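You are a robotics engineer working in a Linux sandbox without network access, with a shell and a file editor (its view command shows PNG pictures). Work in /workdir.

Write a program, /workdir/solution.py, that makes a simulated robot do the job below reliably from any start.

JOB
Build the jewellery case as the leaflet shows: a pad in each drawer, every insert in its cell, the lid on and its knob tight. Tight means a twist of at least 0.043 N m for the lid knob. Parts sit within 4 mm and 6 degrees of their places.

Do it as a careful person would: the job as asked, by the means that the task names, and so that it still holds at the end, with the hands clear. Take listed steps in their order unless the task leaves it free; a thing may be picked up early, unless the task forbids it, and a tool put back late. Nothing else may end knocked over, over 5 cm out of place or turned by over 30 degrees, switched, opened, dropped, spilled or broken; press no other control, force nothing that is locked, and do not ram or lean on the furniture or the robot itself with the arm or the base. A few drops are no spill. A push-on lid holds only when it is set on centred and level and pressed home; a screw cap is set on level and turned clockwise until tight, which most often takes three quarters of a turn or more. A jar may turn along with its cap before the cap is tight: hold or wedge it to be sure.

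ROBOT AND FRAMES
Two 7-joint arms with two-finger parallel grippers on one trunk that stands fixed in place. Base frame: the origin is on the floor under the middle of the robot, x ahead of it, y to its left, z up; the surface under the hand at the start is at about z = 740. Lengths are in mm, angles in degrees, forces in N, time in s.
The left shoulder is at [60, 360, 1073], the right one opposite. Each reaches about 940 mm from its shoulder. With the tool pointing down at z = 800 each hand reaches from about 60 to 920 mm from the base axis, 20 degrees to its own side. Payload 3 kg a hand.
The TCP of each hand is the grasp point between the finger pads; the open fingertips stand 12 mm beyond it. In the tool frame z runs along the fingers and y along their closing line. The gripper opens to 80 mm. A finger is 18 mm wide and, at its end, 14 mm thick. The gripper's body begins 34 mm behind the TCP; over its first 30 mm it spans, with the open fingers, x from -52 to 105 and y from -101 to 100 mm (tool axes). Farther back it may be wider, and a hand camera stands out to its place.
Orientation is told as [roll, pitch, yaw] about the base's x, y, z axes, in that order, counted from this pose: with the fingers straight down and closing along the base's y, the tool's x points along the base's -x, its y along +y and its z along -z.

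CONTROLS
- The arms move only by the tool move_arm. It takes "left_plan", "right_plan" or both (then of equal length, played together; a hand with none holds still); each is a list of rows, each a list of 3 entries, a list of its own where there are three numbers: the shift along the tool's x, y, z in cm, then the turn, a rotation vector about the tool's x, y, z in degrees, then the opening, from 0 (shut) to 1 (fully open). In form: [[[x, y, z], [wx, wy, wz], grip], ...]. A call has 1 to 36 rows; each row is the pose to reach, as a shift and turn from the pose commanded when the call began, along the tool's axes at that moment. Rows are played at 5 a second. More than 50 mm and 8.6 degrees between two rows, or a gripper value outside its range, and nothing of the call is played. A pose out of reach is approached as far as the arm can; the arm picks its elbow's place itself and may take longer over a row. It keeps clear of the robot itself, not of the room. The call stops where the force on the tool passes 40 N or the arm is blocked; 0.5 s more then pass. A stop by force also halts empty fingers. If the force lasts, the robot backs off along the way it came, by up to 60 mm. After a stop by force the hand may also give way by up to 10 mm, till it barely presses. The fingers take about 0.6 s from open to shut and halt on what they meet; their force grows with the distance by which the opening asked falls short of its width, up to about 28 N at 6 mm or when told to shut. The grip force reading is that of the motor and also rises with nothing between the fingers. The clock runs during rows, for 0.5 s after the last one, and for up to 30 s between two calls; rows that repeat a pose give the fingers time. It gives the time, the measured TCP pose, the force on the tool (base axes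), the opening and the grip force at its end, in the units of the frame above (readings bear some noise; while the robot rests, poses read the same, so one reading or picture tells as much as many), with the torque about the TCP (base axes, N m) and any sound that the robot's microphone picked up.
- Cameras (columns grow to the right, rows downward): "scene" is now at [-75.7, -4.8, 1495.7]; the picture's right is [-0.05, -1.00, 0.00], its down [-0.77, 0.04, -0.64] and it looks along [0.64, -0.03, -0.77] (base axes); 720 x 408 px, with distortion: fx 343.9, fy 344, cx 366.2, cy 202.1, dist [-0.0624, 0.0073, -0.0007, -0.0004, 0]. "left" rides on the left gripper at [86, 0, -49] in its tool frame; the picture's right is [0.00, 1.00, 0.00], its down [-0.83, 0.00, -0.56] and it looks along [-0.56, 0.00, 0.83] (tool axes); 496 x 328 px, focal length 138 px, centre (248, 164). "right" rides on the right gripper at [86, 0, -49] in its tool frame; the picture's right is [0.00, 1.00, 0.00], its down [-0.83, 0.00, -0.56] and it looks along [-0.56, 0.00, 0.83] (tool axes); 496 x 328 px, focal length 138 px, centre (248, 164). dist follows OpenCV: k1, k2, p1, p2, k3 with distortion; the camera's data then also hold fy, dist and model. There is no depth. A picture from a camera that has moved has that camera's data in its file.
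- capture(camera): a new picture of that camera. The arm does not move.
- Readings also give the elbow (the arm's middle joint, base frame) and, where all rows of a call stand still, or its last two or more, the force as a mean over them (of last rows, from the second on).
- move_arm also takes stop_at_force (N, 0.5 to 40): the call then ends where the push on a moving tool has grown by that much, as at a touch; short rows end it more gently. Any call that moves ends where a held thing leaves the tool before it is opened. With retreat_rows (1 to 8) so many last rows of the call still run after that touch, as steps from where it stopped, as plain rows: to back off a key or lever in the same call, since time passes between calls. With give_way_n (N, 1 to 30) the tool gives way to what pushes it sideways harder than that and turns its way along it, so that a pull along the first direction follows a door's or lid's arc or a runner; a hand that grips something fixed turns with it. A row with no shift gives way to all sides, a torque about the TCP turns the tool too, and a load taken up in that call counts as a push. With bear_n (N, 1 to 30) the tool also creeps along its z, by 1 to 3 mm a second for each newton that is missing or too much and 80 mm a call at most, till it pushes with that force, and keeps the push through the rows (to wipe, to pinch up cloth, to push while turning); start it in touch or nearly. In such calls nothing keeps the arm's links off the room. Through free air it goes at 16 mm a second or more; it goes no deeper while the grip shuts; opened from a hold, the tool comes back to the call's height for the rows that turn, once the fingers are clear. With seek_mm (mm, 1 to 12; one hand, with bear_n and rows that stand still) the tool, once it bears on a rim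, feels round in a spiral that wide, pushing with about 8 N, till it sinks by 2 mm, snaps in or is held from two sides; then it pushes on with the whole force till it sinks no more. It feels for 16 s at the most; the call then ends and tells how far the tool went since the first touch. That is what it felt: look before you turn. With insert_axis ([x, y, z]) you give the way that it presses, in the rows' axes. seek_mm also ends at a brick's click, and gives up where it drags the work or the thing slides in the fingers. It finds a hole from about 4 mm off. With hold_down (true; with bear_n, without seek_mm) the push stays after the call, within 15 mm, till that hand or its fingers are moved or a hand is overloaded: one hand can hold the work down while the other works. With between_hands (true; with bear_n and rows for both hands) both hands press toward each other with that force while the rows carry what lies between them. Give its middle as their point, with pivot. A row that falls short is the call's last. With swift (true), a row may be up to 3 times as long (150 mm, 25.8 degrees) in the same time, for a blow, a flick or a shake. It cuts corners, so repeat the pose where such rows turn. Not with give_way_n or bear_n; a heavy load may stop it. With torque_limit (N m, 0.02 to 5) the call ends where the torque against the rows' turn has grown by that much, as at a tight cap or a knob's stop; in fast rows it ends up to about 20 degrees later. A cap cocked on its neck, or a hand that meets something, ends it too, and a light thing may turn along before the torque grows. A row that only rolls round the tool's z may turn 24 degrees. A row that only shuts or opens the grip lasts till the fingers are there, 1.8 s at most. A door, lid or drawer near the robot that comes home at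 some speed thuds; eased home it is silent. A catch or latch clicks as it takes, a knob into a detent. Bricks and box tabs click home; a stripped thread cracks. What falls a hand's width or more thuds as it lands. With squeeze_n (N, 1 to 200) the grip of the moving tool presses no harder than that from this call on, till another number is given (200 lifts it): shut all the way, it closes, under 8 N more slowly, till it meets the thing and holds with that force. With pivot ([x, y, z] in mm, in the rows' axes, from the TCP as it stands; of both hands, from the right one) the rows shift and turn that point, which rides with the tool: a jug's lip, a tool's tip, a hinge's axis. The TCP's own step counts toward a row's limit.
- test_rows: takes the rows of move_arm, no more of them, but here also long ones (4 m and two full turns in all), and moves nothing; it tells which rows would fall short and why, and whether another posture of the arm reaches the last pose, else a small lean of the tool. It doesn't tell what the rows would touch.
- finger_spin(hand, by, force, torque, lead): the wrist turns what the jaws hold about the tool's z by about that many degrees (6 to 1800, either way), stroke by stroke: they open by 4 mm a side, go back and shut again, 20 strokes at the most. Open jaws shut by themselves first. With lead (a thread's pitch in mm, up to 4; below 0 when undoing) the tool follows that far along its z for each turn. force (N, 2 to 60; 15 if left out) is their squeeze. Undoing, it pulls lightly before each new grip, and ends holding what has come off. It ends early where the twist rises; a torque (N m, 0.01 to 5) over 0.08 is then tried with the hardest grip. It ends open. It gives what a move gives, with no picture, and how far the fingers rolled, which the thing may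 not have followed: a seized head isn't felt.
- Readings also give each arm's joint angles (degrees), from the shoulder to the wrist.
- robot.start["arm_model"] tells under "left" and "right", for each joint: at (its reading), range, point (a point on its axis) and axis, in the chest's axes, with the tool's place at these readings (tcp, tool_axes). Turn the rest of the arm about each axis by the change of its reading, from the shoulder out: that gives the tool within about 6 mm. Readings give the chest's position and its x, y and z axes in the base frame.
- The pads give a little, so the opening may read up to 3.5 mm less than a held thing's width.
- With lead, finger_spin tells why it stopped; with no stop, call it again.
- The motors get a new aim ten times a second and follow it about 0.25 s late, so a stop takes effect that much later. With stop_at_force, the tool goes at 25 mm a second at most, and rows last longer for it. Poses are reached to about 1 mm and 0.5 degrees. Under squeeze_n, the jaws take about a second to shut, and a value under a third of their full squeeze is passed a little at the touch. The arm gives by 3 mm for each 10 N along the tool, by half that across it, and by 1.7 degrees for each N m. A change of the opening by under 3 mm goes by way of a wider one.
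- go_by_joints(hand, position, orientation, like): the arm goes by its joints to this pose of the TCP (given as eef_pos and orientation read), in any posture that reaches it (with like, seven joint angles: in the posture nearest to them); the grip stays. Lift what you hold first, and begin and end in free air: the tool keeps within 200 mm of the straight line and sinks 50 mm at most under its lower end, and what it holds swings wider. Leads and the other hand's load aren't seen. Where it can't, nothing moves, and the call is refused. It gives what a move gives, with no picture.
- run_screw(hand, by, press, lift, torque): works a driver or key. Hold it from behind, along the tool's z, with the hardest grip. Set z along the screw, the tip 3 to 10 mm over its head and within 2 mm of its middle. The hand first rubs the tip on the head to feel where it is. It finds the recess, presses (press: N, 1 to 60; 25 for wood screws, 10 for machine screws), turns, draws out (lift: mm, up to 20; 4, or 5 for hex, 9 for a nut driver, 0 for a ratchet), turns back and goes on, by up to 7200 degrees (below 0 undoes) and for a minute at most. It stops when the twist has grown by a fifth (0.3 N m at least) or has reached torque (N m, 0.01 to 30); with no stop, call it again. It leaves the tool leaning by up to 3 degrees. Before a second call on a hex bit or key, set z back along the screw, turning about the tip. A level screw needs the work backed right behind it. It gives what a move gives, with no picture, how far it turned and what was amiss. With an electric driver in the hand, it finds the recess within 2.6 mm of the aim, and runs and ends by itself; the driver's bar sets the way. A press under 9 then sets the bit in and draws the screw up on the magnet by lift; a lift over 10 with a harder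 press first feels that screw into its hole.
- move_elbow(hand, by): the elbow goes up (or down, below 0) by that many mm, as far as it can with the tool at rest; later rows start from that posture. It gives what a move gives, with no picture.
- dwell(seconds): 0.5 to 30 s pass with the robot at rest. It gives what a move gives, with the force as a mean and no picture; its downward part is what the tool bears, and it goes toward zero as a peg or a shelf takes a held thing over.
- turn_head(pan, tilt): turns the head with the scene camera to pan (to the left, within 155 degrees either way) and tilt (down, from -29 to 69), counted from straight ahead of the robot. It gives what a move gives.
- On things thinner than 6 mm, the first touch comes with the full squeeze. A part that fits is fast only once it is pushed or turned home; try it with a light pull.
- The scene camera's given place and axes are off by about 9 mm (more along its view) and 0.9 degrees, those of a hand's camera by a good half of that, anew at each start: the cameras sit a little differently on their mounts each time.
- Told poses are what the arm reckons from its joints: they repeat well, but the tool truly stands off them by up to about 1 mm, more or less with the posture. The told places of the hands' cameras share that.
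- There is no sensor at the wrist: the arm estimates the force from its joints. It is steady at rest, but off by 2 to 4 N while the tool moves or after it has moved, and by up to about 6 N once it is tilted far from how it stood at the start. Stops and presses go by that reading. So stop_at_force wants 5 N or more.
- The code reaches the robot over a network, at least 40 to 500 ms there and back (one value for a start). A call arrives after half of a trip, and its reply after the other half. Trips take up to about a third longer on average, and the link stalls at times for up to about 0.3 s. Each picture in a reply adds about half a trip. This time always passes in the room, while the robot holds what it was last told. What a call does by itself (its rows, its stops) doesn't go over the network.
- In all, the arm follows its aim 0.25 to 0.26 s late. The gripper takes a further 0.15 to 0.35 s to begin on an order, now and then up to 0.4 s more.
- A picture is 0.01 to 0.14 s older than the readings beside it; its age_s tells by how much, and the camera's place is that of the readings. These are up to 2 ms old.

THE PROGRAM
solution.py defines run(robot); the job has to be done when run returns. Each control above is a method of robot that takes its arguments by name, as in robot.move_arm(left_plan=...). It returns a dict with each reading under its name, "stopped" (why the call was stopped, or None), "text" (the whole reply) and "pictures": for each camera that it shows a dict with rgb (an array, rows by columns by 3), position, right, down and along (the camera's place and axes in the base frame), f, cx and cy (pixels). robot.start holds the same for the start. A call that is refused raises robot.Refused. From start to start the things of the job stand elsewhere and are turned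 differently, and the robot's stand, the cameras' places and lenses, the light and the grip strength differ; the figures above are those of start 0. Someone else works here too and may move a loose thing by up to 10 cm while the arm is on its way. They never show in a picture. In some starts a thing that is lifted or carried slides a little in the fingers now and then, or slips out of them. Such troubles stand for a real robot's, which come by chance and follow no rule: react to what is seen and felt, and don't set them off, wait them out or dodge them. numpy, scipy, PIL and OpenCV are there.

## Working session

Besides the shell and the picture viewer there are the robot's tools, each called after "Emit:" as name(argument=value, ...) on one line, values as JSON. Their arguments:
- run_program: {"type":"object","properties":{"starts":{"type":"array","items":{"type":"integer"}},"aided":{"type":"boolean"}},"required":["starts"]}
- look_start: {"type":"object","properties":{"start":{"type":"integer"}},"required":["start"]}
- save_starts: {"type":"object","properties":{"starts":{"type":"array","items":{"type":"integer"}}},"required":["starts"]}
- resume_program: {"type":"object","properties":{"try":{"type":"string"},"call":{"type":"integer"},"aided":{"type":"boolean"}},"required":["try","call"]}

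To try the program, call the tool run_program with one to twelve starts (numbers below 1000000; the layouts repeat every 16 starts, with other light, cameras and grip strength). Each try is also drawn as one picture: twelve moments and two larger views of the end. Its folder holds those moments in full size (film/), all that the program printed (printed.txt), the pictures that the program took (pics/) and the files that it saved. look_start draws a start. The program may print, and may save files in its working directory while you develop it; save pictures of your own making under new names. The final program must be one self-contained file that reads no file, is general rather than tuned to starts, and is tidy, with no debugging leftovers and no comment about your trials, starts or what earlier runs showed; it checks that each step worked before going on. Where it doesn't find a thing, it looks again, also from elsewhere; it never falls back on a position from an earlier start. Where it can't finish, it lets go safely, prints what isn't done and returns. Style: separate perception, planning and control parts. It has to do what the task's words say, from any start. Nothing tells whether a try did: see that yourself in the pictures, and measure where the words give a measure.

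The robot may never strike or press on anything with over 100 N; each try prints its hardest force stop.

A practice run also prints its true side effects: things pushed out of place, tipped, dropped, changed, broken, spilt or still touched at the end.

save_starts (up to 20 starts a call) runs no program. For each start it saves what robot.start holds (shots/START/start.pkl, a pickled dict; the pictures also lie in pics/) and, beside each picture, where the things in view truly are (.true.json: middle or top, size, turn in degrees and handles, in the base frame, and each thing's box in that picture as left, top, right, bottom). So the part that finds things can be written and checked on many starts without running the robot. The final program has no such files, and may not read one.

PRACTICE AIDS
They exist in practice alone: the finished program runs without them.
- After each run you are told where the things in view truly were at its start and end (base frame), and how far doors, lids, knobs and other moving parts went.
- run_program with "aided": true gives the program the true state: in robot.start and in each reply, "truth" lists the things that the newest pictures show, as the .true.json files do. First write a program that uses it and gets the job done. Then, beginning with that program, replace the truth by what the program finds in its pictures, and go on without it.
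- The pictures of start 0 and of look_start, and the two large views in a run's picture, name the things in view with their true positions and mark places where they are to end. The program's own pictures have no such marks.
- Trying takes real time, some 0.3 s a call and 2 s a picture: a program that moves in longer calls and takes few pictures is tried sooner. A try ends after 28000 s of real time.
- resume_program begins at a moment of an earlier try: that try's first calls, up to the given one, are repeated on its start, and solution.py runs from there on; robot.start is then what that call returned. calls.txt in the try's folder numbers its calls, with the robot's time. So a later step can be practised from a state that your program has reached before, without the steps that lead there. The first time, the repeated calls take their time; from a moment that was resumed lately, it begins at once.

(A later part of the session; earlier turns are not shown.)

Emit:
run_program(starts=[2,3,5,7,9,11,12,15], aided=true)

```text
start 2: the program ran to its end; ended at 46 s after 23 calls; force stops 0; side effects: none; picture: runs/040_start2/film.png
truly, at the start (base frame, mm): jewellery case middle [752.0, 15.0, 774.0], turned 171.0 degrees; small drawer middle [496.0, 66.0, 755.0], turned 115.0 degrees; drawer pad middle [630.0, 166.0, 748.0], turned -90.0 degrees; small drawer middle [501.0, 194.0, 755.0], turned -88.0 degrees; drawer pad middle [575.0, -124.0, 748.0], turned 152.0 degrees; small drawer middle [539.0, 297.0, 755.0], turned -97.0 degrees; drawer pad middle [802.0, 175.0, 748.0], turned 140.0 degrees; long divider middle [667.0, 429.0, 759.0], turned -3.0 degrees; short divider middle [665.0, 397.0, 759.0], turned -3.0 degrees; short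 divider middle [663.0, 365.0, 759.0], turned -3.0 degrees; ring roll middle [449.0, -491.0, 748.0], turned -78.0 degrees; ring roll middle [767.0, -393.0, 748.0], turned -104.0 degrees; ring roll middle [441.0, -195.0, 748.0], turned 121.0 degrees; watch pillow middle [607.0, -427.0, 753.0], turned 170.0 degrees; stud pad middle [451.0, -35.0, 748.0], turned 33.0 degrees; watch pillow middle [547.0, -255.0, 753.0], turned -99.0 degrees
truly, at the end (base frame, mm): jewellery case middle [752.0, 15.0, 774.0], turned 171.0 degrees; small drawer middle [496.0, 66.0, 755.0], turned 115.0 degrees; drawer pad middle [630.0, 166.0, 748.0], turned -90.0 degrees; small drawer middle [501.0, 194.0, 755.0], turned -88.0 degrees; drawer pad middle [575.0, -124.0, 748.0], turned 152.0 degrees; small drawer middle [539.0, 297.0, 755.0], turned -97.0 degrees; drawer pad middle [802.0, 175.0, 748.0], turned 140.0 degrees; long divider middle [667.0, 429.0, 759.0], turned -3.0 degrees; short divider middle [665.0, 397.0, 759.0], turned -3.0 degrees; short divider middle [663.0, 365.0, 759.0], turned -3.0 degrees; ring roll middle [449.0, -491.0, 748.0], turned -78.0 degrees; ring roll middle [767.0, -393.0, 748.0], turned -104.0 degrees; ring roll middle [441.0, -195.0, 748.0], turned 121.0 degrees; watch pillow middle [607.0, -427.0, 753.0], turned 170.0 degrees; stud pad middle [451.0, -35.0, 748.0], turned 33.0 degrees; watch pillow middle [547.0, -255.0, 753.0], turned -99.0 degrees
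StopIteration

start 3: the program ran to its end; ended at 51 s after 23 calls; force stops 0; side effects: none; picture: runs/040_start3/film.png
truly, at the start (base frame, mm): jewellery case middle [695.0, -9.0, 774.0], turned -147.0 degrees; small drawer middle [485.0, 4.0, 755.0], turned -92.0 degrees; drawer pad middle [715.0, 158.0, 748.0], turned -100.0 degrees; small drawer middle [482.0, 223.0, 755.0], turned -90.0 degrees; drawer pad middle [622.0, 285.0, 748.0], turned -35.0 degrees; small drawer middle [467.0, 92.0, 755.0], turned 107.0 degrees; drawer pad middle [448.0, 398.0, 748.0], turned 21.0 degrees; long divider middle [594.0, 479.0, 759.0], turned 4.0 degrees; short divider middle [595.0, 447.0, 759.0], turned 4.0 degrees; short divider middle [597.0, 415.0, 759.0], turned 4.0 degrees; ring roll middle [409.0, -243.0, 748.0], turned -54.0 degrees; ring roll middle [439.0, -323.0, 748.0], turned -118.0 degrees; ring roll middle [757.0, -459.0, 748.0], turned 161.0 degrees; watch pillow middle [421.0, -101.0, 753.0], turned 152.0 degrees; stud pad middle [587.0, -396.0, 748.0], turned 148.0 degrees; watch pillow middle [456.0, -429.0, 753.0], turned -29.0 degrees
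truly, at the end (base frame, mm): jewellery case middle [695.0, -9.0, 774.0], turned -147.0 degrees; small drawer middle [485.0, 4.0, 755.0], turned -92.0 degrees; drawer pad middle [715.0, 158.0, 748.0], turned -100.0 degrees; small drawer middle [482.0, 223.0, 755.0], turned -90.0 degrees; drawer pad middle [622.0, 285.0, 748.0], turned -35.0 degrees; small drawer middle [467.0, 92.0, 755.0], turned 107.0 degrees; drawer pad middle [448.0, 398.0, 748.0], turned 21.0 degrees; long divider middle [594.0, 479.0, 759.0], turned 4.0 degrees; short divider middle [595.0, 447.0, 759.0], turned 4.0 degrees; short divider middle [597.0, 415.0, 759.0], turned 4.0 degrees; ring roll middle [409.0, -243.0, 748.0], turned -54.0 degrees; ring roll middle [439.0, -323.0, 748.0], turned -118.0 degrees; ring roll middle [757.0, -459.0, 748.0], turned 161.0 degrees; watch pillow middle [421.0, -101.0, 753.0], turned 152.0 degrees; stud pad middle [587.0, -396.0, 748.0], turned 148.0 degrees; watch pillow middle [456.0, -429.0, 753.0], turned -29.0 degrees
StopIteration

start 5: the program ran to its end; ended at 49 s after 23 calls; force stops 0; side effects: none; picture: runs/040_start5/film.png
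truly, at the start (base frame, mm): jewellery case middle [768.0, 106.0, 774.0], turned 85.0 degrees; small drawer middle [622.0, 205.0, 755.0], turned 72.0 degrees; drawer pad middle [699.0, 403.0, 748.0], turned 44.0 degrees; small drawer middle [493.0, 295.0, 755.0], turned -92.0 degrees; drawer pad middle [754.0, 275.0, 748.0], turned 133.0 degrees; small drawer middle [533.0, 371.0, 755.0], turned -86.0 degrees; drawer pad middle [598.0, 50.0, 748.0], turned 111.0 degrees; long divider middle [520.0, 527.0, 759.0], turned 9.0 degrees; short divider middle [525.0, 496.0, 759.0], turned 9.0 degrees; short divider middle [530.0, 464.0, 759.0], turned 9.0 degrees; ring roll middle [518.0, -250.0, 748.0], turned 162.0 degrees; ring roll middle [804.0, -367.0, 748.0], turned 136.0 degrees; ring roll middle [553.0, -70.0, 748.0], turned -113.0 degrees; watch pillow middle [463.0, 112.0, 753.0], turned 49.0 degrees; stud pad middle [481.0, -96.0, 748.0], turned -39.0 degrees; watch pillow middle [491.0, -176.0, 753.0], turned -168.0 degrees
truly, at the end (base frame, mm): jewellery case middle [768.0, 106.0, 774.0], turned 85.0 degrees; small drawer middle [622.0, 205.0, 755.0], turned 72.0 degrees; drawer pad middle [699.0, 403.0, 748.0], turned 44.0 degrees; small drawer middle [493.0, 295.0, 755.0], turned -92.0 degrees; drawer pad middle [754.0, 275.0, 748.0], turned 133.0 degrees; small drawer middle [533.0, 371.0, 755.0], turned -86.0 degrees; drawer pad middle [598.0, 50.0, 748.0], turned 111.0 degrees; long divider middle [520.0, 527.0, 759.0], turned 9.0 degrees; short divider middle [525.0, 496.0, 759.0], turned 9.0 degrees; short divider middle [530.0, 464.0, 759.0], turned 9.0 degrees; ring roll middle [518.0, -250.0, 748.0], turned 162.0 degrees; ring roll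 middle [804.0, -367.0, 748.0], turned 136.0 degrees; ring roll middle [553.0, -70.0, 748.0], turned -113.0 degrees; watch pillow middle [463.0, 112.0, 753.0], turned 49.0 degrees; stud pad middle [481.0, -96.0, 748.0], turned -39.0 degrees; watch pillow middle [491.0, -176.0, 753.0], turned -168.0 degrees
StopIteration

start 7: the program ran to its end; ended at 277 s after 104 calls; force stops 0; side effects: none; picture: runs/040_start7/film.png
truly, at the start (base frame, mm): jewellery case middle [664.0, -50.0, 774.0], turned -179.0 degrees; small drawer middle [666.0, 68.0, 755.0], turned 94.0 degrees; drawer pad middle [821.0, -60.0, 748.0], turned 54.0 degrees; small drawer middle [564.0, 209.0, 755.0], turned 172.0 degrees; drawer pad middle [814.0, 110.0, 748.0], turned -167.0 degrees; small drawer middle [691.0, 220.0, 755.0], turned 0.0 degrees; drawer pad middle [854.0, 298.0, 748.0], turned -124.0 degrees; long divider middle [695.0, 411.0, 759.0], turned 27.0 degrees; short divider middle [710.0, 383.0, 759.0], turned 27.0 degrees; short divider middle [725.0, 354.0, 759.0], turned 27.0 degrees; ring roll middle [583.0, -483.0, 748.0], turned -69.0 degrees; ring roll middle [648.0, -146.0, 748.0], turned 92.0 degrees; ring roll middle [674.0, -444.0, 748.0], turned -29.0 degrees; watch pillow middle [560.0, -258.0, 753.0], turned 107.0 degrees; stud pad middle [594.0, -170.0, 748.0], turned 97.0 degrees; watch pillow middle [567.0, -389.0, 753.0], turned -97.0 degrees
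truly, at the end (base frame, mm): jewellery case middle [521.0, -1.0, 774.0], turned 90.0 degrees; small drawer middle [666.0, 68.0, 755.0], turned 94.0 degrees; drawer pad middle [821.0, -60.0, 748.0], turned 54.0 degrees; small drawer middle [564.0, 209.0, 755.0], turned 172.0 degrees; drawer pad middle [814.0, 110.0, 748.0], turned -167.0 degrees; small drawer middle [691.0, 220.0, 755.0], turned 0.0 degrees; drawer pad middle [854.0, 298.0, 748.0], turned -124.0 degrees; long divider middle [521.0, -1.0, 793.0], turned -90.0 degrees; short divider middle [521.0, -27.0, 793.0], turned 180.0 degrees; short divider middle [520.0, 25.0, 793.0], turned -179.0 degrees; ring roll middle [583.0, -483.0, 748.0], turned -69.0 degrees; ring roll middle [648.0, -146.0, 748.0], turned 92.0 degrees; ring roll middle [674.0, -444.0, 748.0], turned -29.0 degrees; watch pillow middle [560.0, -258.0, 753.0], turned 107.0 degrees; stud pad middle [594.0, -170.0, 748.0], turned 97.0 degrees; watch pillow middle [567.0, -389.0, 753.0], turned -97.0 degrees

start 9: the program ran to its end; ended at 47 s after 23 calls; force stops 0; side effects: none; picture: runs/040_start9/film.png
truly, at the start (base frame, mm): jewellery case middle [729.0, -62.0, 774.0], turned -82.0 degrees; small drawer middle [564.0, -113.0, 755.0], turned 90.0 degrees; drawer pad middle [773.0, 89.0, 748.0], turned -87.0 degrees; small drawer middle [531.0, 102.0, 755.0], turned -139.0 degrees; drawer pad middle [745.0, 200.0, 748.0], turned 141.0 degrees; small drawer middle [482.0, 234.0, 755.0], turned -80.0 degrees; drawer pad middle [744.0, 311.0, 748.0], turned -82.0 degrees; long divider middle [496.0, 413.0, 759.0], turned 6.0 degrees; short divider middle [499.0, 381.0, 759.0], turned 6.0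 degrees; short divider middle [502.0, 349.0, 759.0], turned 6.0 degrees; ring roll middle [488.0, -358.0, 748.0], turned -91.0 degrees; ring roll middle [687.0, -512.0, 748.0], turned -44.0 degrees; ring roll middle [646.0, -406.0, 748.0], turned -60.0 degrees; watch pillow middle [463.0, -9.0, 753.0], turned 169.0 degrees; stud pad middle [640.0, -202.0, 748.0], turned -109.0 degrees; watch pillow middle [608.0, -288.0, 753.0], turned -36.0 degrees
truly, at the end (base frame, mm): jewellery case middle [729.0, -62.0, 774.0], turned -82.0 degrees; small drawer middle [564.0, -113.0, 755.0], turned 90.0 degrees; drawer pad middle [773.0, 89.0, 748.0], turned -87.0 degrees; small drawer middle [531.0, 102.0, 755.0], turned -139.0 degrees; drawer pad middle [745.0, 200.0, 748.0], turned 141.0 degrees; small drawer middle [482.0, 234.0, 755.0], turned -80.0 degrees; drawer pad middle [744.0, 311.0, 748.0], turned -82.0 degrees; long divider middle [496.0, 413.0, 759.0], turned 6.0 degrees; short divider middle [499.0, 381.0, 759.0], turned 6.0 degrees; short divider middle [502.0, 349.0, 759.0], turned 6.0 degrees; ring roll middle [488.0, -358.0, 748.0], turned -91.0 degrees; ring roll middle [687.0, -512.0, 748.0], turned -44.0 degrees; ring roll middle [646.0, -406.0, 748.0], turned -60.0 degrees; watch pillow middle [463.0, -9.0, 753.0], turned 169.0 degrees; stud pad middle [640.0, -202.0, 748.0], turned -109.0 degrees; watch pillow middle [608.0, -288.0, 753.0], turned -36.0 degrees
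StopIteration

start 11: the program ran to its end; ended at 283 s after 103 calls; force stops 4, the hardest at 46 N; side effects: jc long is still touched; jc short1 is still touched; picture: runs/040_start11/film.png
truly, at the start (base frame, mm): jewellery case middle [653.0, -131.0, 774.0], turned -165.0 degrees; small drawer middle [493.0, 16.0, 755.0], turned -89.0 degrees; drawer pad middle [628.0, 46.0, 748.0], turned -80.0 degrees; small drawer middle [480.0, 106.0, 755.0], turned -87.0 degrees; drawer pad middle [729.0, 39.0, 748.0], turned -177.0 degrees; small drawer middle [428.0, 181.0, 755.0], turned -94.0 degrees; drawer pad middle [751.0, 211.0, 748.0], turned 3.0 degrees; long divider middle [550.0, 317.0, 759.0], turned -8.0 degrees; short divider middle [546.0, 285.0, 759.0], turned -8.0 degrees; short divider middle [542.0, 254.0, 759.0], turned -8.0 degrees; ring roll middle [431.0, -433.0, 748.0], turned 121.0 degrees; ring roll middle [568.0, -487.0, 748.0], turned -128.0 degrees; ring roll middle [700.0, -566.0, 748.0], turned -168.0 degrees; watch pillow middle [432.0, -268.0, 753.0], turned 76.0 degrees; stud pad middle [512.0, -296.0, 748.0], turned -76.0 degrees; watch pillow middle [523.0, -582.0, 753.0], turned 42.0 degrees
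truly, at the end (base frame, mm): jewellery case middle [641.0, 111.0, 774.0], turned -58.0 degrees; small drawer middle [521.0, 173.0, 755.0], turned -48.0 degrees; drawer pad middle [710.0, 168.0, 748.0], turned -135.0 degrees; small drawer middle [469.0, 194.0, 755.0], turned -48.0 degrees; drawer pad middle [746.0, 15.0, 748.0], turned 173.0 degrees; small drawer middle [405.0, 217.0, 755.0], turned -59.0 degrees; long divider middle [640.0, 111.0, 793.0], turned -58.0 degrees; short divider middle [630.0, 131.0, 813.0], turned -144.0 degrees; short divider middle [540.0, 259.0, 759.0], turned -11.0 degrees; ring roll middle [431.0, -433.0, 748.0], turned 121.0 degrees; ring roll middle [568.0, -487.0, 748.0], turned -128.0 degrees; ring roll middle [700.0, -566.0, 748.0], turned -168.0 degrees; watch pillow middle [432.0, -268.0, 753.0], turned 76.0 degrees; stud pad middle [512.0, -296.0, 748.0], turned -76.0 degrees; watch pillow middle [523.0, -582.0, 753.0], turned 42.0 degrees; stud pad middle [416.0, -119.0, 748.0], turned 178.0 degrees
<run_path>.Stuck: the left arm runs into something that isn't seen

start 12: the program ran to its end; ended at 48 s after 23 calls; force stops 0; side effects: none; picture: runs/040_start12/film.png
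truly, at the start (base frame, mm): jewellery case middle [789.0, 56.0, 774.0], turned -167.0 degrees; small drawer middle [576.0, 74.0, 755.0], turned 31.0 degrees; drawer pad middle [851.0, 194.0, 748.0], turned -84.0 degrees; small drawer middle [545.0, 207.0, 755.0], turned -109.0 degrees; drawer pad middle [703.0, 215.0, 748.0], turned -93.0 degrees; small drawer middle [489.0, 356.0, 755.0], turned -166.0 degrees; drawer pad middle [767.0, 351.0, 748.0], turned -73.0 degrees; long divider middle [598.0, 451.0, 759.0], turned 5.0 degrees; short divider middle [601.0, 419.0, 759.0], turned 5.0 degrees; short divider middle [604.0, 387.0, 759.0], turned 5.0 degrees; ring roll middle [614.0, -62.0, 748.0], turned 37.0 degrees; ring roll middle [602.0, -137.0, 748.0], turned -128.0 degrees; ring roll middle [503.0, -340.0, 748.0], turned -8.0 degrees; watch pillow middle [613.0, -238.0, 753.0], turned 171.0 degrees; stud pad middle [790.0, -448.0, 748.0], turned 95.0 degrees; watch pillow middle [713.0, -333.0, 753.0], turned 76.0 degrees
truly, at the end (base frame, mm): jewellery case middle [789.0, 56.0, 774.0], turned -167.0 degrees; small drawer middle [576.0, 74.0, 755.0], turned 31.0 degrees; drawer pad middle [851.0, 194.0, 748.0], turned -84.0 degrees; small drawer middle [545.0, 207.0, 755.0], turned -109.0 degrees; drawer pad middle [703.0, 215.0, 748.0], turned -93.0 degrees; small drawer middle [489.0, 356.0, 755.0], turned -166.0 degrees; drawer pad middle [767.0, 351.0, 748.0], turned -73.0 degrees; long divider middle [598.0, 451.0, 759.0], turned 5.0 degrees; short divider middle [601.0, 419.0, 759.0], turned 5.0 degrees; short divider middle [604.0, 387.0, 759.0], turned 5.0 degrees; ring roll middle [614.0, -62.0, 748.0], turned 37.0 degrees; ring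 roll middle [602.0, -137.0, 748.0], turned -128.0 degrees; ring roll middle [503.0, -340.0, 748.0], turned -8.0 degrees; watch pillow middle [613.0, -238.0, 753.0], turned 171.0 degrees; stud pad middle [790.0, -448.0, 748.0], turned 95.0 degrees; watch pillow middle [713.0, -333.0, 753.0], turned 76.0 degrees
StopIteration

start 15: the program ran to its end; ended at 49 s after 23 calls; force stops 0; side effects: none; picture: runs/040_start15/film.png
truly, at the start (base frame, mm): jewellery case middle [745.0, -22.0, 774.0], turned -23.0 degrees; small drawer middle [501.0, 86.0, 755.0], turned -93.0 degrees; drawer pad middle [541.0, -20.0, 748.0], turned -50.0 degrees; small drawer middle [618.0, 181.0, 755.0], turned -89.0 degrees; drawer pad middle [720.0, 300.0, 748.0], turned -109.0 degrees; small drawer middle [460.0, 286.0, 755.0], turned -154.0 degrees; drawer pad middle [759.0, 153.0, 748.0], turned 7.0 degrees; long divider middle [587.0, 431.0, 759.0], turned 1.0 degrees; short divider middle [587.0, 399.0, 759.0], turned 1.0 degrees; short divider middle [588.0, 367.0, 759.0], turned 1.0 degrees; ring roll middle [521.0, -235.0, 748.0], turned -17.0 degrees; ring roll middle [651.0, -411.0, 748.0], turned -116.0 degrees; ring roll middle [583.0, -505.0, 748.0], turned 158.0 degrees; watch pillow middle [590.0, -159.0, 753.0], turned -176.0 degrees; stud pad middle [512.0, -394.0, 748.0], turned 140.0 degrees; watch pillow middle [485.0, -156.0, 753.0], turned 168.0 degrees
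truly, at the end (base frame, mm): jewellery case middle [745.0, -22.0, 774.0], turned -23.0 degrees; small drawer middle [501.0, 86.0, 755.0], turned -93.0 degrees; drawer pad middle [541.0, -20.0, 748.0], turned -50.0 degrees; small drawer middle [618.0, 181.0, 755.0], turned -89.0 degrees; drawer pad middle [720.0, 300.0, 748.0], turned -109.0 degrees; small drawer middle [460.0, 286.0, 755.0], turned -154.0 degrees; drawer pad middle [759.0, 153.0, 748.0], turned 7.0 degrees; long divider middle [587.0, 431.0, 759.0], turned 1.0 degrees; short divider middle [587.0, 399.0, 759.0], turned 1.0 degrees; short divider middle [588.0, 367.0, 759.0], turned 1.0 degrees; ring roll middle [521.0, -235.0, 748.0], turned -17.0 degrees; ring roll middle [651.0, -411.0, 748.0], turned -116.0 degrees; ring roll middle [583.0, -505.0, 748.0], turned 158.0 degrees; watch pillow middle [590.0, -159.0, 753.0], turned -176.0 degrees; stud pad middle [512.0, -394.0, 748.0], turned 140.0 degrees; watch pillow middle [485.0, -156.0, 753.0], turned 168.0 degrees
StopIteration
```

```bash
cd /workdir; ls runs | tail -12; cat dev/e9.py; grep -n "FORCED\|feel\|seek\|short\|WEDGED\|LIMIT" runs/040_start11/log.txt | head -80
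```

```text
039_start2
039_start3
039_start4
039_start5
040_start11
040_start12
040_start15
040_start2
040_start3
040_start5
040_start7
040_start9

def experiment(b):
    b.survey(); b.case = b.bench.all(CASE)[0]
    b.places = leaflet_places(b.case, b.bench.all(DRAWER))[6:16]
    key = int(abs(b.arms[0].robot.start["left_eef_pos"][0] * 10 + b.arms[0].robot.start["left_eef_pos"][1] * 70))
    rng = np.random.default_rng(key); tries = collections.Counter(); wedged = []
    low, lined, wedge = Builder.lower_in, Builder.line_up, Builder.push_if_wedged
    def lower_in(self, plan, place):
        arm = plan.arm; tries[place] += 1
        if place.shape is SHORT_DIVIDER and tries[place] == 1 and not wedged:
            e = rng.choice([-1, 1]) * rng.uniform(1.3, 3.0); near = np.sign(plan.thing.seat[0, 3]) * -31
            goal = arm.pose @ shift(x=near) @ turn(z=np.degrees(e / 102)) @ shift(x=-near)
            arm.arrive(goal, 10 * UP, apply(plan.thing.seat, plan.thing.shape.vertices)); note("FORCED", e, near)
            seek = Arm.seek
            def looking(a):
                a.look(); seek(a); a.look()
            Arm.seek = looking
            try: return low(self, plan, place)
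            finally: Arm.seek = seek
        return low(self, plan, place)
    def push(self, *a):
        r = wedge(self, *a); note("WEDGED", r)
        if r: wedged.append(1)
        return r
    Builder.lower_in, Builder.push_if_wedged = lower_in, push
    rest = b.places[3:]; b.places = b.places[:3]
    b.build()
    b.inspect(b.planner.service(rest[3])._replace(thing=b.case), rest[3])
    if wedged:
        b.places += rest; b.build()
14:[27 89] feel [  0.13  -0.3  -29.  ] [ -0.1  -0.4 -28.4] [ 0.9  0.8 -1.2] False
16:[31 100] feel [ -0.37   0.1  -12.6 ] [ -0.1   0.1 -12.3] [-0.1  1.8 -1.6] False
24:[40 119] feel [  0.12  -0.6  -21.7 ] [  0.8  -1.2 -21.3] [1.  0.8 0.4] False
30:[46 137] feel [ -0.   -0.  -44.4] [ -0.2   0.3 -42. ] [1.4 1.3 3. ] True
31:[46 137] short -0.60
32:[50 146] feel [  0.     0.   -38.81] [  0.6  -0.2 -35.9] [-0.4  1.1  4.9] False
35:[51 147] fill a short divider (0.00,left,[545.31 285.07 745.  ])
40:[55 155] measure short divider 0.89 [ 0.17  0.24  0.   -0.03  0.    0.07] v15
41:[57 159] feel [  0.43   0.15 -21.7 ] [  0.7   0.1 -21.9] [0.  1.5 1.8] False
42:[58 161] grip short divider 1.80 2.40 28.30
44:[60 168] TRUE short divider tool-axes [-1.    0.38 -0.13] yaw -0.00 tilt 0
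48:[62 173] FORCED -2.83 31.00
49:[63 176] feel [ -0.    -0.   -43.98] [  0.2   0.3 -24.1] [-0.2  0.6 -0.5] True
51:[64 176] TRUE short divider tool-axes [-0.76  0.43 -4.35] yaw -0.50 tilt 10
52:[65 194] seek [ 513.7 -101.3  818.3] [2.6 0.3 5.3] (left joints allow a turn about the tool's z of: [200.0, -190.0],the left tool went since the first touch: [-0.3, -2.1, -1.1])
54:[67 195] TRUE short divider tool-axes [-1.09  0.34 -4.66] yaw -0.20 tilt 10
55:[67 195] short 15.74
57:[69 198] TRUE short divider tool-axes [-0.83  0.83 -4.54] yaw 0.40 tilt 10
59:[70 202] feel [ -0.4    0.3  -39.94] [  0.4   0.2 -18.2] [-0.3  0.5 -0.2] True
60:[70 202] WEDGED True
61:[74 208] feel [  0.     0.   -38.81] [  0.   -0.1 -14.2] [0.6 1.  1. ] True
62:[75 210] feel [  0.     0.   -24.61] [0.4 0.  0. ] [1.  1.3 1.5] True
63:[75 210] excess short divider 21.61
77:[93 252] turn over short divider left [ 0.    0.   -3.66] lean 0.99 9.90 tilt 9.95 0.00 0.00 [655. 200.]
80:[97 268] feel [ -0.57  -0.02 -33.21] [ -0.5   0.1 -32.3] [0.4 1.4 0.5] False
81:[98 269] grip short divider 2.30 2.40 27.40
83:[100 275] LIMIT move_arm (left_plan) stopped in row 19 (left hand): the force on the tool passed its limit at 40 N (the readings are from after the stop); the commanded pose is now the measured one ((2.60,1.20,0.20),(0.10,-0.10,-2.90)) ((17.00,35.30,15.60,108.90,-20.00,40.20,-43.90),(11.10,17.20,-39.20,112.90,13.20,54.40,12.60)) ((590.00,36.60,819.10),(600.10,-620.20,990.40)) ((290.10,266.10,1284.90),(221.90,-381.00,1356.10))
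88:[101 278] LIMIT move_arm (left_plan) stopped in row 13 (left hand): the force on the tool passed its limit at 43 N (the readings are from after the stop); the commanded pose is now the measured one ((0.00,2.80,4.20),(1.70,0.70,-3.80)) ((3.20,31.60,19.90,118.40,-35.60,31.00,-93.20),(11.00,17.20,-39.20,112.90,13.20,54.40,12.60)) ((609.00,127.70,818.60),(599.90,-620.40,990.40)) ((290.20,319.10,1302.00),(221.90,-381.00,1356.10))
93:[102 281] LIMIT move_arm (left_plan) stopped in row 9 (left hand): the force on the tool passed its limit at 43 N (the readings are from after the stop); the commanded pose is now the measured one ((-0.80,1.70,4.90),(1.20,0.30,-1.30)) ((9.00,32.40,15.00,114.60,-30.20,36.00,-68.10),(11.00,17.20,-39.10,112.90,13.20,54.40,12.60)) ((617.00,127.10,818.90),(599.90,-620.50,990.40)) ((290.10,302.00,1297.20),(222.00,-381.90,1356.10))
98:[103 283] LIMIT move_arm (left_plan) stopped in row 9 (left hand): the force on the tool passed its limit at 46 N (the readings are from after the stop); the commanded pose is now the measured one ((-0.80,0.50,6.40),(0.50,0.20,-0.40)) ((3.20,33.50,19.20,115.10,-36.40,31.70,-94.20),(11.00,17.20,-39.10,112.90,13.20,54.40,12.60)) ((629.70,131.40,819.10),(599.90,-620.20,990.40)) ((298.00,319.80,1294.20),(222.00,-381.00,1356.10))
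```

```bash
cd /workdir; cat src/70_job.py
```

```text
TIGHT = 0.07      # N m; the job asks for 0.043


class Builder(Handler):
    """Does the steps of the leaflet."""

    def __init__(self, robot):
        super().__init__(robot)
        self.case, self.places, self.site, self.sited = None, [], None, False
        self.refusal = robot.Refused
        self.pressed = set()      # fallen parts that have been pressed on where they lay

    # ------------------------------------------------------------------------------------ fitting

    def inspect(self, plan, place):
        """Looks at the place from above. False if it, or the part, is no longer where the plan has it."""
        arm, host, before, seat = plan.arm, place.host, place.host.pose, plan.thing.seat
        tool = host.pose @ place.way(plan.grasp, plan.goal)[0] @ plan.grasp.pose
        view = self.look_down(arm, tool, host.position[2] + place.rim, 60, (120, 90, 60, 30) if place.shape is DRAWER else BACKS.get(host.shape))
        return self.locate(arm, host, view) and close(before, host.pose, 10, 8) and close(seat, plan.thing.seat, 10, 8)

    def line_up(self, plan, place):
        """Holds the part just over its place, corrected by a look at both from close by. False if the place has moved."""
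        arm, thing, host = plan.arm, plan.thing, place.host

        def entry():
            return host.pose @ place.way(plan.grasp, plan.goal)[0] @ inverse(thing.seat)

        self.travel(arm, raised(entry(), 5), rest=3)
        view = arm.look()
        if place.shape in (PAD, LID):
            self.bench.measure_held(thing, view)
        if not self.bench.measure(host, view, (1, 1, 0.03, 0, 0, 0.5), (4, 2.5, 1.5)):
            if not self.inspect(plan, place):
                return False
            self.travel(arm, raised(entry(), 5))
        return arm.arrive(entry(), 10 * UP, apply(thing.seat, thing.shape.vertices))

    def lower_in(self, plan, place):
        """Lowers the part into its place, feeling round if it meets the rim. True if it got in."""
        arm, thing, host = plan.arm, plan.thing, place.host
        inside = host.pose @ place.way(plan.grasp, plan.goal)[-1]
        allowed = SLIDE.get(place.shape, 2)

        def short():
            return thing.position[2] - inside[2, 3]

        arm.feel(-(short() + (0 if place.shape in DROPPED_IN else 3)) * UP, 7, 2.5)
        if short() > allowed and place.shape is not ROLL:
            arm.seek()
        note("short", short())
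        return short() <= allowed or place.shape in DIVIDERS and short() < 22 and self.push_if_wedged(arm, host, short())

    def push_if_wedged(self, arm, case, distance):
        """Lifts a divider that has stuck half way. If the case comes along, it sets it back and pushes the divider on. True then."""
        low = arm.pose
        arm.go(raised(low, 18), step=6, rest=3)
        if self.bench.measure_standing(case, arm.look()):
            return False
        arm.feel_to(raised(low, -distance - 6), 25, 2.5)
        return True

    def press_down(self, arm, place, thing):
        """Presses on a part with the shut fingertips, also off its middle if it is wedged. True if it is felt at its height."""
        top = thing.position + place.host.pose[:3, :3] @ (0, 2 * place.off_wall, thing.shape.height - 2 * (thing.shape is PILLOW))
        touch = self.planner.pressing_pose(arm, thing, top)
        arm.go(at_height(arm.aim, place.headroom + TIP))
        if touch is None:
            return True
        arm.go(at_height(touch, place.headroom + TIP), grip=0, rest=4)
        for force, aside in ((7, 0), (12, 0), (12, 2.5), (12, -5)):
            if aside:
                arm.go(make_pose(aside * place.host.pose[:3, 1] + 6 * UP) @ arm.aim, rest=1)
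            arm.feel_to(at_height(arm.pose, touch[2, 3] - 3), force, 2.5)
            excess = arm.pose[2, 3] - touch[2, 3]
            if excess < 1.6 or force > 7 and not 2.6 < excess < 10:
                break
        note("excess", thing, excess)
        arm.go(at_height(arm.aim, place.headroom + TIP))
        home = excess <= 2.6 and (excess > -2.2 or thing.shape in (PILLOW, LID))
        if not home:
            thing.ride(None)
            self.bench.lost = thing
        return home

    def nudge(self, plan, place):
        """Pushes the first ring roll against the front wall with the shut fingertips, to leave room for the others."""
        arm, back, slack = plan.arm, place.host.pose[:3, 1], 8.5
        beside, height = make_pose((ROLL.size[1] / 2 + 9 + slack) * back) @ plan.grasp.on(plan.thing), place.rim - TRAY_FLOOR + 6
        arm.go(raised(beside, height), rest=1)
        if arm.feel(-height * UP, 7, 5) < 3:
            arm.feel(-(slack + 0.6) * back, 7, 3)
            arm.go(make_pose(3 * back) @ arm.aim)
        arm.go(raised(arm.aim, height))

    def tighten(self, plan):
        """Brings the open fingers down round the knob on its stud and turns it. True if the twist rose and stays up."""
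        arm, knob = plan.arm, plan.thing
        arm.feel_to(at_height(arm.pose, plan.grasp.on(knob)[2, 3] - 0.3))
        centre, knob.seat = arm.pose[:3, 3], raised(plan.goal, -THREAD_LENGTH)
        for _ in range(8):
            tight = arm.spin(360, TIGHT)
            arm.go(make_pose(centre, arm.aim[:3, :3]), rest=2)
            if tight and arm.spin(90, TIGHT):
                return True
        self.bench.lost = knob
        return False

    def secure(self, plan, place):
        """Finishes with a part that lies in its place. True if it is as it belongs."""
        tight = place.shape is not KNOB or self.tighten(plan)
        down = self.press_down(plan.arm, place, plan.thing)
        if down and place.off_wall > 0:
            self.nudge(plan, place)
        if down and place.shape is LID:
            self.bench.close_case(plan.thing)
        return tight and down

    def fit_insert(self, plan, place):
        """Puts the held part in its place from above. True if that worked."""
        if not (self.line_up(plan, place) and self.lower_in(plan, place)):
            return False
        if place.shape is LID:
            plan.arm.press(15)
        plan.arm.let_go(place.host, plan.goal)
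        return self.secure(plan, place)

    def start_drawer(self, plan, place):
        """Slides the drawer into its bay as far as the hand can go."""
        arm, drawer, case = plan.arm, plan.thing, place.host
        way = [case.pose @ pose @ inverse(drawer.seat) for pose in place.way(plan.grasp, plan.goal)]
        arm.go(raised(arm.aim, BAY_FLOOR + 1.4))
        arm.arrive(way[0], -8 * case.pose[:3, 1], apply(drawer.seat, DRAWER.vertices))
        rows = [between(a, b, k / count) for a, b, count in zip(way, way[1:], (4, 2, 5, 5)) for k in range(1, count + 1)]
        arm.play([arm.aim @ inverse(way[0]) @ row for row in rows], stop_at_force=10)
        self.leave_drawer(arm, place)

    def leave_drawer(self, arm, place):
        note("drawer in", (inverse(place.host.pose) @ arm.load.pose)[:3, 3], arm.force, arm.reply["stopped"])
        place.begun = arm.load
        arm.let_go(place.host, place.drawn(place.stands_out(arm.load.pose)))
        arm.go(raised(arm.aim, 22))

    def drawer_out(self, arm, place):
        """Looks by how much a drawer stands out of the bay; infinite if there is none in it."""
        case = place.host
        front = case.pose @ tool_pose((place.seat[0, 3], -CASE_SIZE[1] / 2, 0), 90)
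        view = self.look_down(arm, front, TABLE_Z + CASE_SIZE[2], 60, (30, 0))
        if not self.locate(arm, case, view):
            raise Setback("the case has moved")
        return drawer_overhang(view, lambda out: case.pose @ place.drawn(out))

    def slide_drawer(self, arm, drawer, place):
        """Takes a drawer by its front, levels it and slides it on till the hand comes to the case."""
        goal = DRAWER_FRONT_GRASP.on(drawer)
        self.travel(arm, raised(goal, 18), DRAWER_FRONT_GRASP.opening, rest=1)
        if arm.feel_to(goal) > 2.5 or not arm.take(drawer, DRAWER_FRONT_GRASP):
            arm.go(raised(arm.aim, 22))
            return
        outs = np.linspace(place.stands_out(drawer.pose), 31, 12)
        rows = [place.host.pose @ shift(0, -out, 1) @ place.seat @ inverse(drawer.seat) for out in outs]
        arm.play(rows[:1] + rows, stop_at_force=10)
        self.leave_drawer(arm, place)

    def push_drawer(self, arm, drawer, distance):
        """Pushes on the drawer's front, over its knob, with the shut fingertips."""
        touch = drawer.pose @ tool_pose((0, -DRAWER_SIZE[1] / 2 - 10.6, 22.5 + TIP), 90, -8)
        inward = drawer.pose[:3, 1]
        ready = make_pose(-10 * inward) @ touch
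        self.travel(arm, raised(ready, 15), 0, rest=2)
        arm.feel_to(ready)
        short = arm.feel((10 + distance + 2) * inward, 10, 5)
        drawer.pose = make_pose((distance + 2 - short) * inward) @ drawer.pose
        arm.go(make_pose(-12 * inward) @ arm.aim)

    def shut_drawer(self, place):
        """Brings a drawer home that has been started into its bay."""
        drawer = place.begun
        arm = min(self.arms, key=lambda arm: arm.reach.cost(DRAWER_FRONT_GRASP.on(drawer)) + 2 * arm.parked)
        for tolerance in (1.6, 1.6, 1.6, 2.1, 2.6, 3.1):
            out = self.drawer_out(arm, place)
            note("out", out)
            if out < tolerance:
                drawer.seat, place.part, place.begun = place.seat, drawer, None
                return
            if out > DRAWER_SIZE[1] - 12:
                drawer.ride(None)
                self.bench.lost, place.begun = drawer, None
                return
            drawer.seat = place.drawn(out)
            if out > 45:
                self.slide_drawer(arm, drawer, place)
            else:
                self.push_drawer(arm, drawer, out)
        raise Stuck("a drawer jams in its bay")

    # ------------------------------------------------------------------------------------- the job

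    def open_places(self):
        return [place for place in self.places if place.part is None]

    def needs_lane(self):
        return any(place.shape is DRAWER for place in self.open_places())

    def reserved(self):
        """The room that must stay free round the case."""
        site = self.case.pose if self.site is None else self.site
        return [Thing(CASE_ROOM, site)] + [Thing(LANE, site)] * self.needs_lane()

    def make_way(self, thing):
        """One step toward having a thing at a free spot, best at one from which it can be taken to its place later."""
        case, planner, reserved = self.case, self.planner, self.reserved()
        place = next(place for place in self.open_places() if place.shape is thing.shape)

        def onward(in_one_go):
            start, case.pose = case.pose, case.pose if self.site is None else self.site
            cost = sum(planner.serving_cost(own) for own in self.open_places() if own.host is thing and own.shape is PAD)
            cost += cost_of(planner.direct(thing, place)) if in_one_go else 0
            case.pose = start
            return cost

        plan = (planner.move_aside(thing, reserved, lambda: onward(True)) or planner.move_aside(thing, reserved, lambda: onward(False))
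                or planner.shove_free(thing))
        note("aside", thing, plan and (plan.cost, plan.arm.name, plan.goal[:2, 3]))
        if plan is None:
            self.make_room(thing)
        else:
            self.carry_out(plan)

    def make_room(self, thing):
        """Gets a neighbour away from a thing that the hand can't get at."""
        plan = self.planner.room_for(thing, self.reserved(), self.open_places())
        note("room", thing, plan and (plan.thing, plan.cost, plan.arm.name, plan.goal[:2, 3]))
        if plan is not None:
            self.carry_out(plan)
        elif self.bench.blocked:
            self.bench.blocked.clear()
        else:
            raise Stuck(f"the {thing.shape.name} can't be taken hold of")

    def set_up_case(self):
        """One step toward having the case at a site where it can be filled."""
        case, planner = self.case, self.planner
        if self.site is None:
            self.site = planner.site(case, self.open_places(), self.needs_lane())
        if self.site is None:
            raise Stuck("there is no room for the case")
        for thing in planner.in_the_way(case, self.site):
            return self.make_way(thing)
        site, self.site = self.site, None
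        self.sited = close(site, case.pose, 5, 4)
        if not self.sited:
            plan = planner.put_down(planner.picks(case, MOVING_GRASPS[CASE]), site, Space(self.bench, [case]))
            self.sited = plan is not None and self.carry_out(plan)

    def fill(self, place):
        """One step toward having a part in the place."""
        if place.shape is PAD and self.planner.serving_cost(place) == np.inf:
            self.make_way(place.host)
            return
        if place.host.shape is CASE and not self.planner.stands_well(self.case, place):
            self.sited = False
            return
        spare = [thing for thing in self.bench.all(place.shape) if thing.host is None or thing.host.shape is RACK]
        spare = [thing for thing in spare if place.is_ready_for(thing)] or spare
        in_lane = self.planner.in_lane(self.case, self.case.pose) if place.shape is DRAWER else []
        spare = [thing for thing in spare if thing in in_lane] or spare
        plan = cheapest(self.planner.direct(thing, place) for thing in spare)
        note("fill", place.name, plan and (plan.cost, plan.arm.name, plan.thing.position))
        blockers = [thing for thing in in_lane if plan is None or thing is not plan.thing]
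        if plan is None and place.shape in DIVIDERS and any(self.planner.picks(thing, FITTING_GRASPS[thing.shape]) for thing in spare):
            self.sited = False
        elif blockers or plan is None:
            self.make_way(min(blockers or spare, key=place.is_ready_for))
        elif not place.is_ready_for(plan.thing):
            self.carry_out(plan)
        elif self.inspect(plan, place) and self.pick(plan):
            if place.shape is DRAWER:
                self.start_drawer(plan, place)
            elif self.fit_insert(plan, place):
                place.part = plan.thing

    def recover(self):
        """Finds the lost thing. Unless it stands on the table or lies where it belongs, takes one step toward that."""
        bench, thing = self.bench, self.bench.lost
        places = [place for place in self.open_places() if place.shape is thing.shape]
        self.find_lost(places)
        seats = [(place, place.seat_of(thing)) for place in places if place.seat_of(thing) is not None]
        racked = [(rack, seat) for rack in bench.all(RACK) for shape, seat in RACK_SEATS
                  if shape is thing.shape and tilt_of(thing.pose) < 12 and mismatch(shape, rack.pose @ seat, thing.pose) < 8]
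        bench.lost = None
        if seats and thing not in self.pressed:
            place, thing.seat = seats[0]
            thing.host = place.host
            self.settle(place, thing)
        elif racked:
            thing.ride(racked[0][0])
        elif not stands_on_table(thing):
            bench.lost = thing
            self.pressed.discard(thing)
            self.right(thing, places)

    def right(self, thing, places):
        """One step toward having a fallen thing upright on the table or, if it is a flat divider, in its place."""
        passing = self.planner.hand_over(thing, places[0]) if lies_flat(thing) else None
        way = None if passing else self.planner.turn_over(thing, self.reserved())
        if way is not None:
            self.turn_over(*way)
        elif passing is None:
            self.make_room(thing)
        elif self.hand_over(*passing):
            self.bench.lost = None
            if self.fit_insert(passing[1], places[0]):
                places[0].part = thing

    def settle(self, place, thing):
        """Goes on with a part that has fallen into its place."""
        if thing.shape is DRAWER:
            place.begun = thing
            return
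        plan = self.planner.service(place)
        if plan is None:
            raise Stuck(f"{place.name} is out of reach")
        self.pressed.add(thing)
        thing.seat = plan.goal
        self.travel(plan.arm, at_height(plan.grasp.on(thing), place.headroom + TIP), plan.grasp.opening * (thing.shape is KNOB), rest=2)
        if self.secure(plan._replace(thing=thing), place):
            place.part = thing

    def step(self, place):
        for arm in self.arms:
            if arm.load is not None:
                return self.set_down(arm, self.reserved())
        if self.obstacle is not None:
            return self.find_obstacle()
        if self.bench.lost is not None:
            return self.recover()
        if place.begun is not None:
            return self.shut_drawer(place)
        return self.fill(place) if self.sited else self.set_up_case()

    def build(self):
        if self.case is None:
            self.survey()
            self.case = self.bench.all(CASE)[0]
            self.places = leaflet_places(self.case, self.bench.all(DRAWER))
            checkpoint(self)
        while self.open_places():
            place = self.open_places()[0]
            for _ in range(30):
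                try:
                    self.step(place)
                except (Setback, self.refusal) as why:
                    note("SETBACK", why)
                checkpoint(self)
                if place.part is not None:
                    break
            else:
                raise Stuck(f"{place.name} doesn't go in")

    def withdraw(self):
        """Lays down whatever is still held, and takes the hands clear."""
        for arm in self.arms:
            with contextlib.suppress(Setback, Stuck, self.refusal):
                if arm.load is not None:
                    self.set_down(arm, [])
            with contextlib.suppress(Setback, self.refusal):
                if arm.load is not None:
                    arm.feel_to(at_height(arm.pose, TABLE_Z))
                    arm.let_go(None, arm.load.pose)
        for arm in self.arms:
            with contextlib.suppress(Setback, Stuck, self.refusal):
                self.park(arm)


def run(robot):
    builder = Builder(robot)
    try:
        builder.build()
        print("The jewellery case is built.")
    except Exception as why:
        undone = [place.name for place in builder.open_places()] or ["everything"]
        print(f"Stopped: {why}. Not done: {', '.join(undone)}.")
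    builder.withdraw()
```

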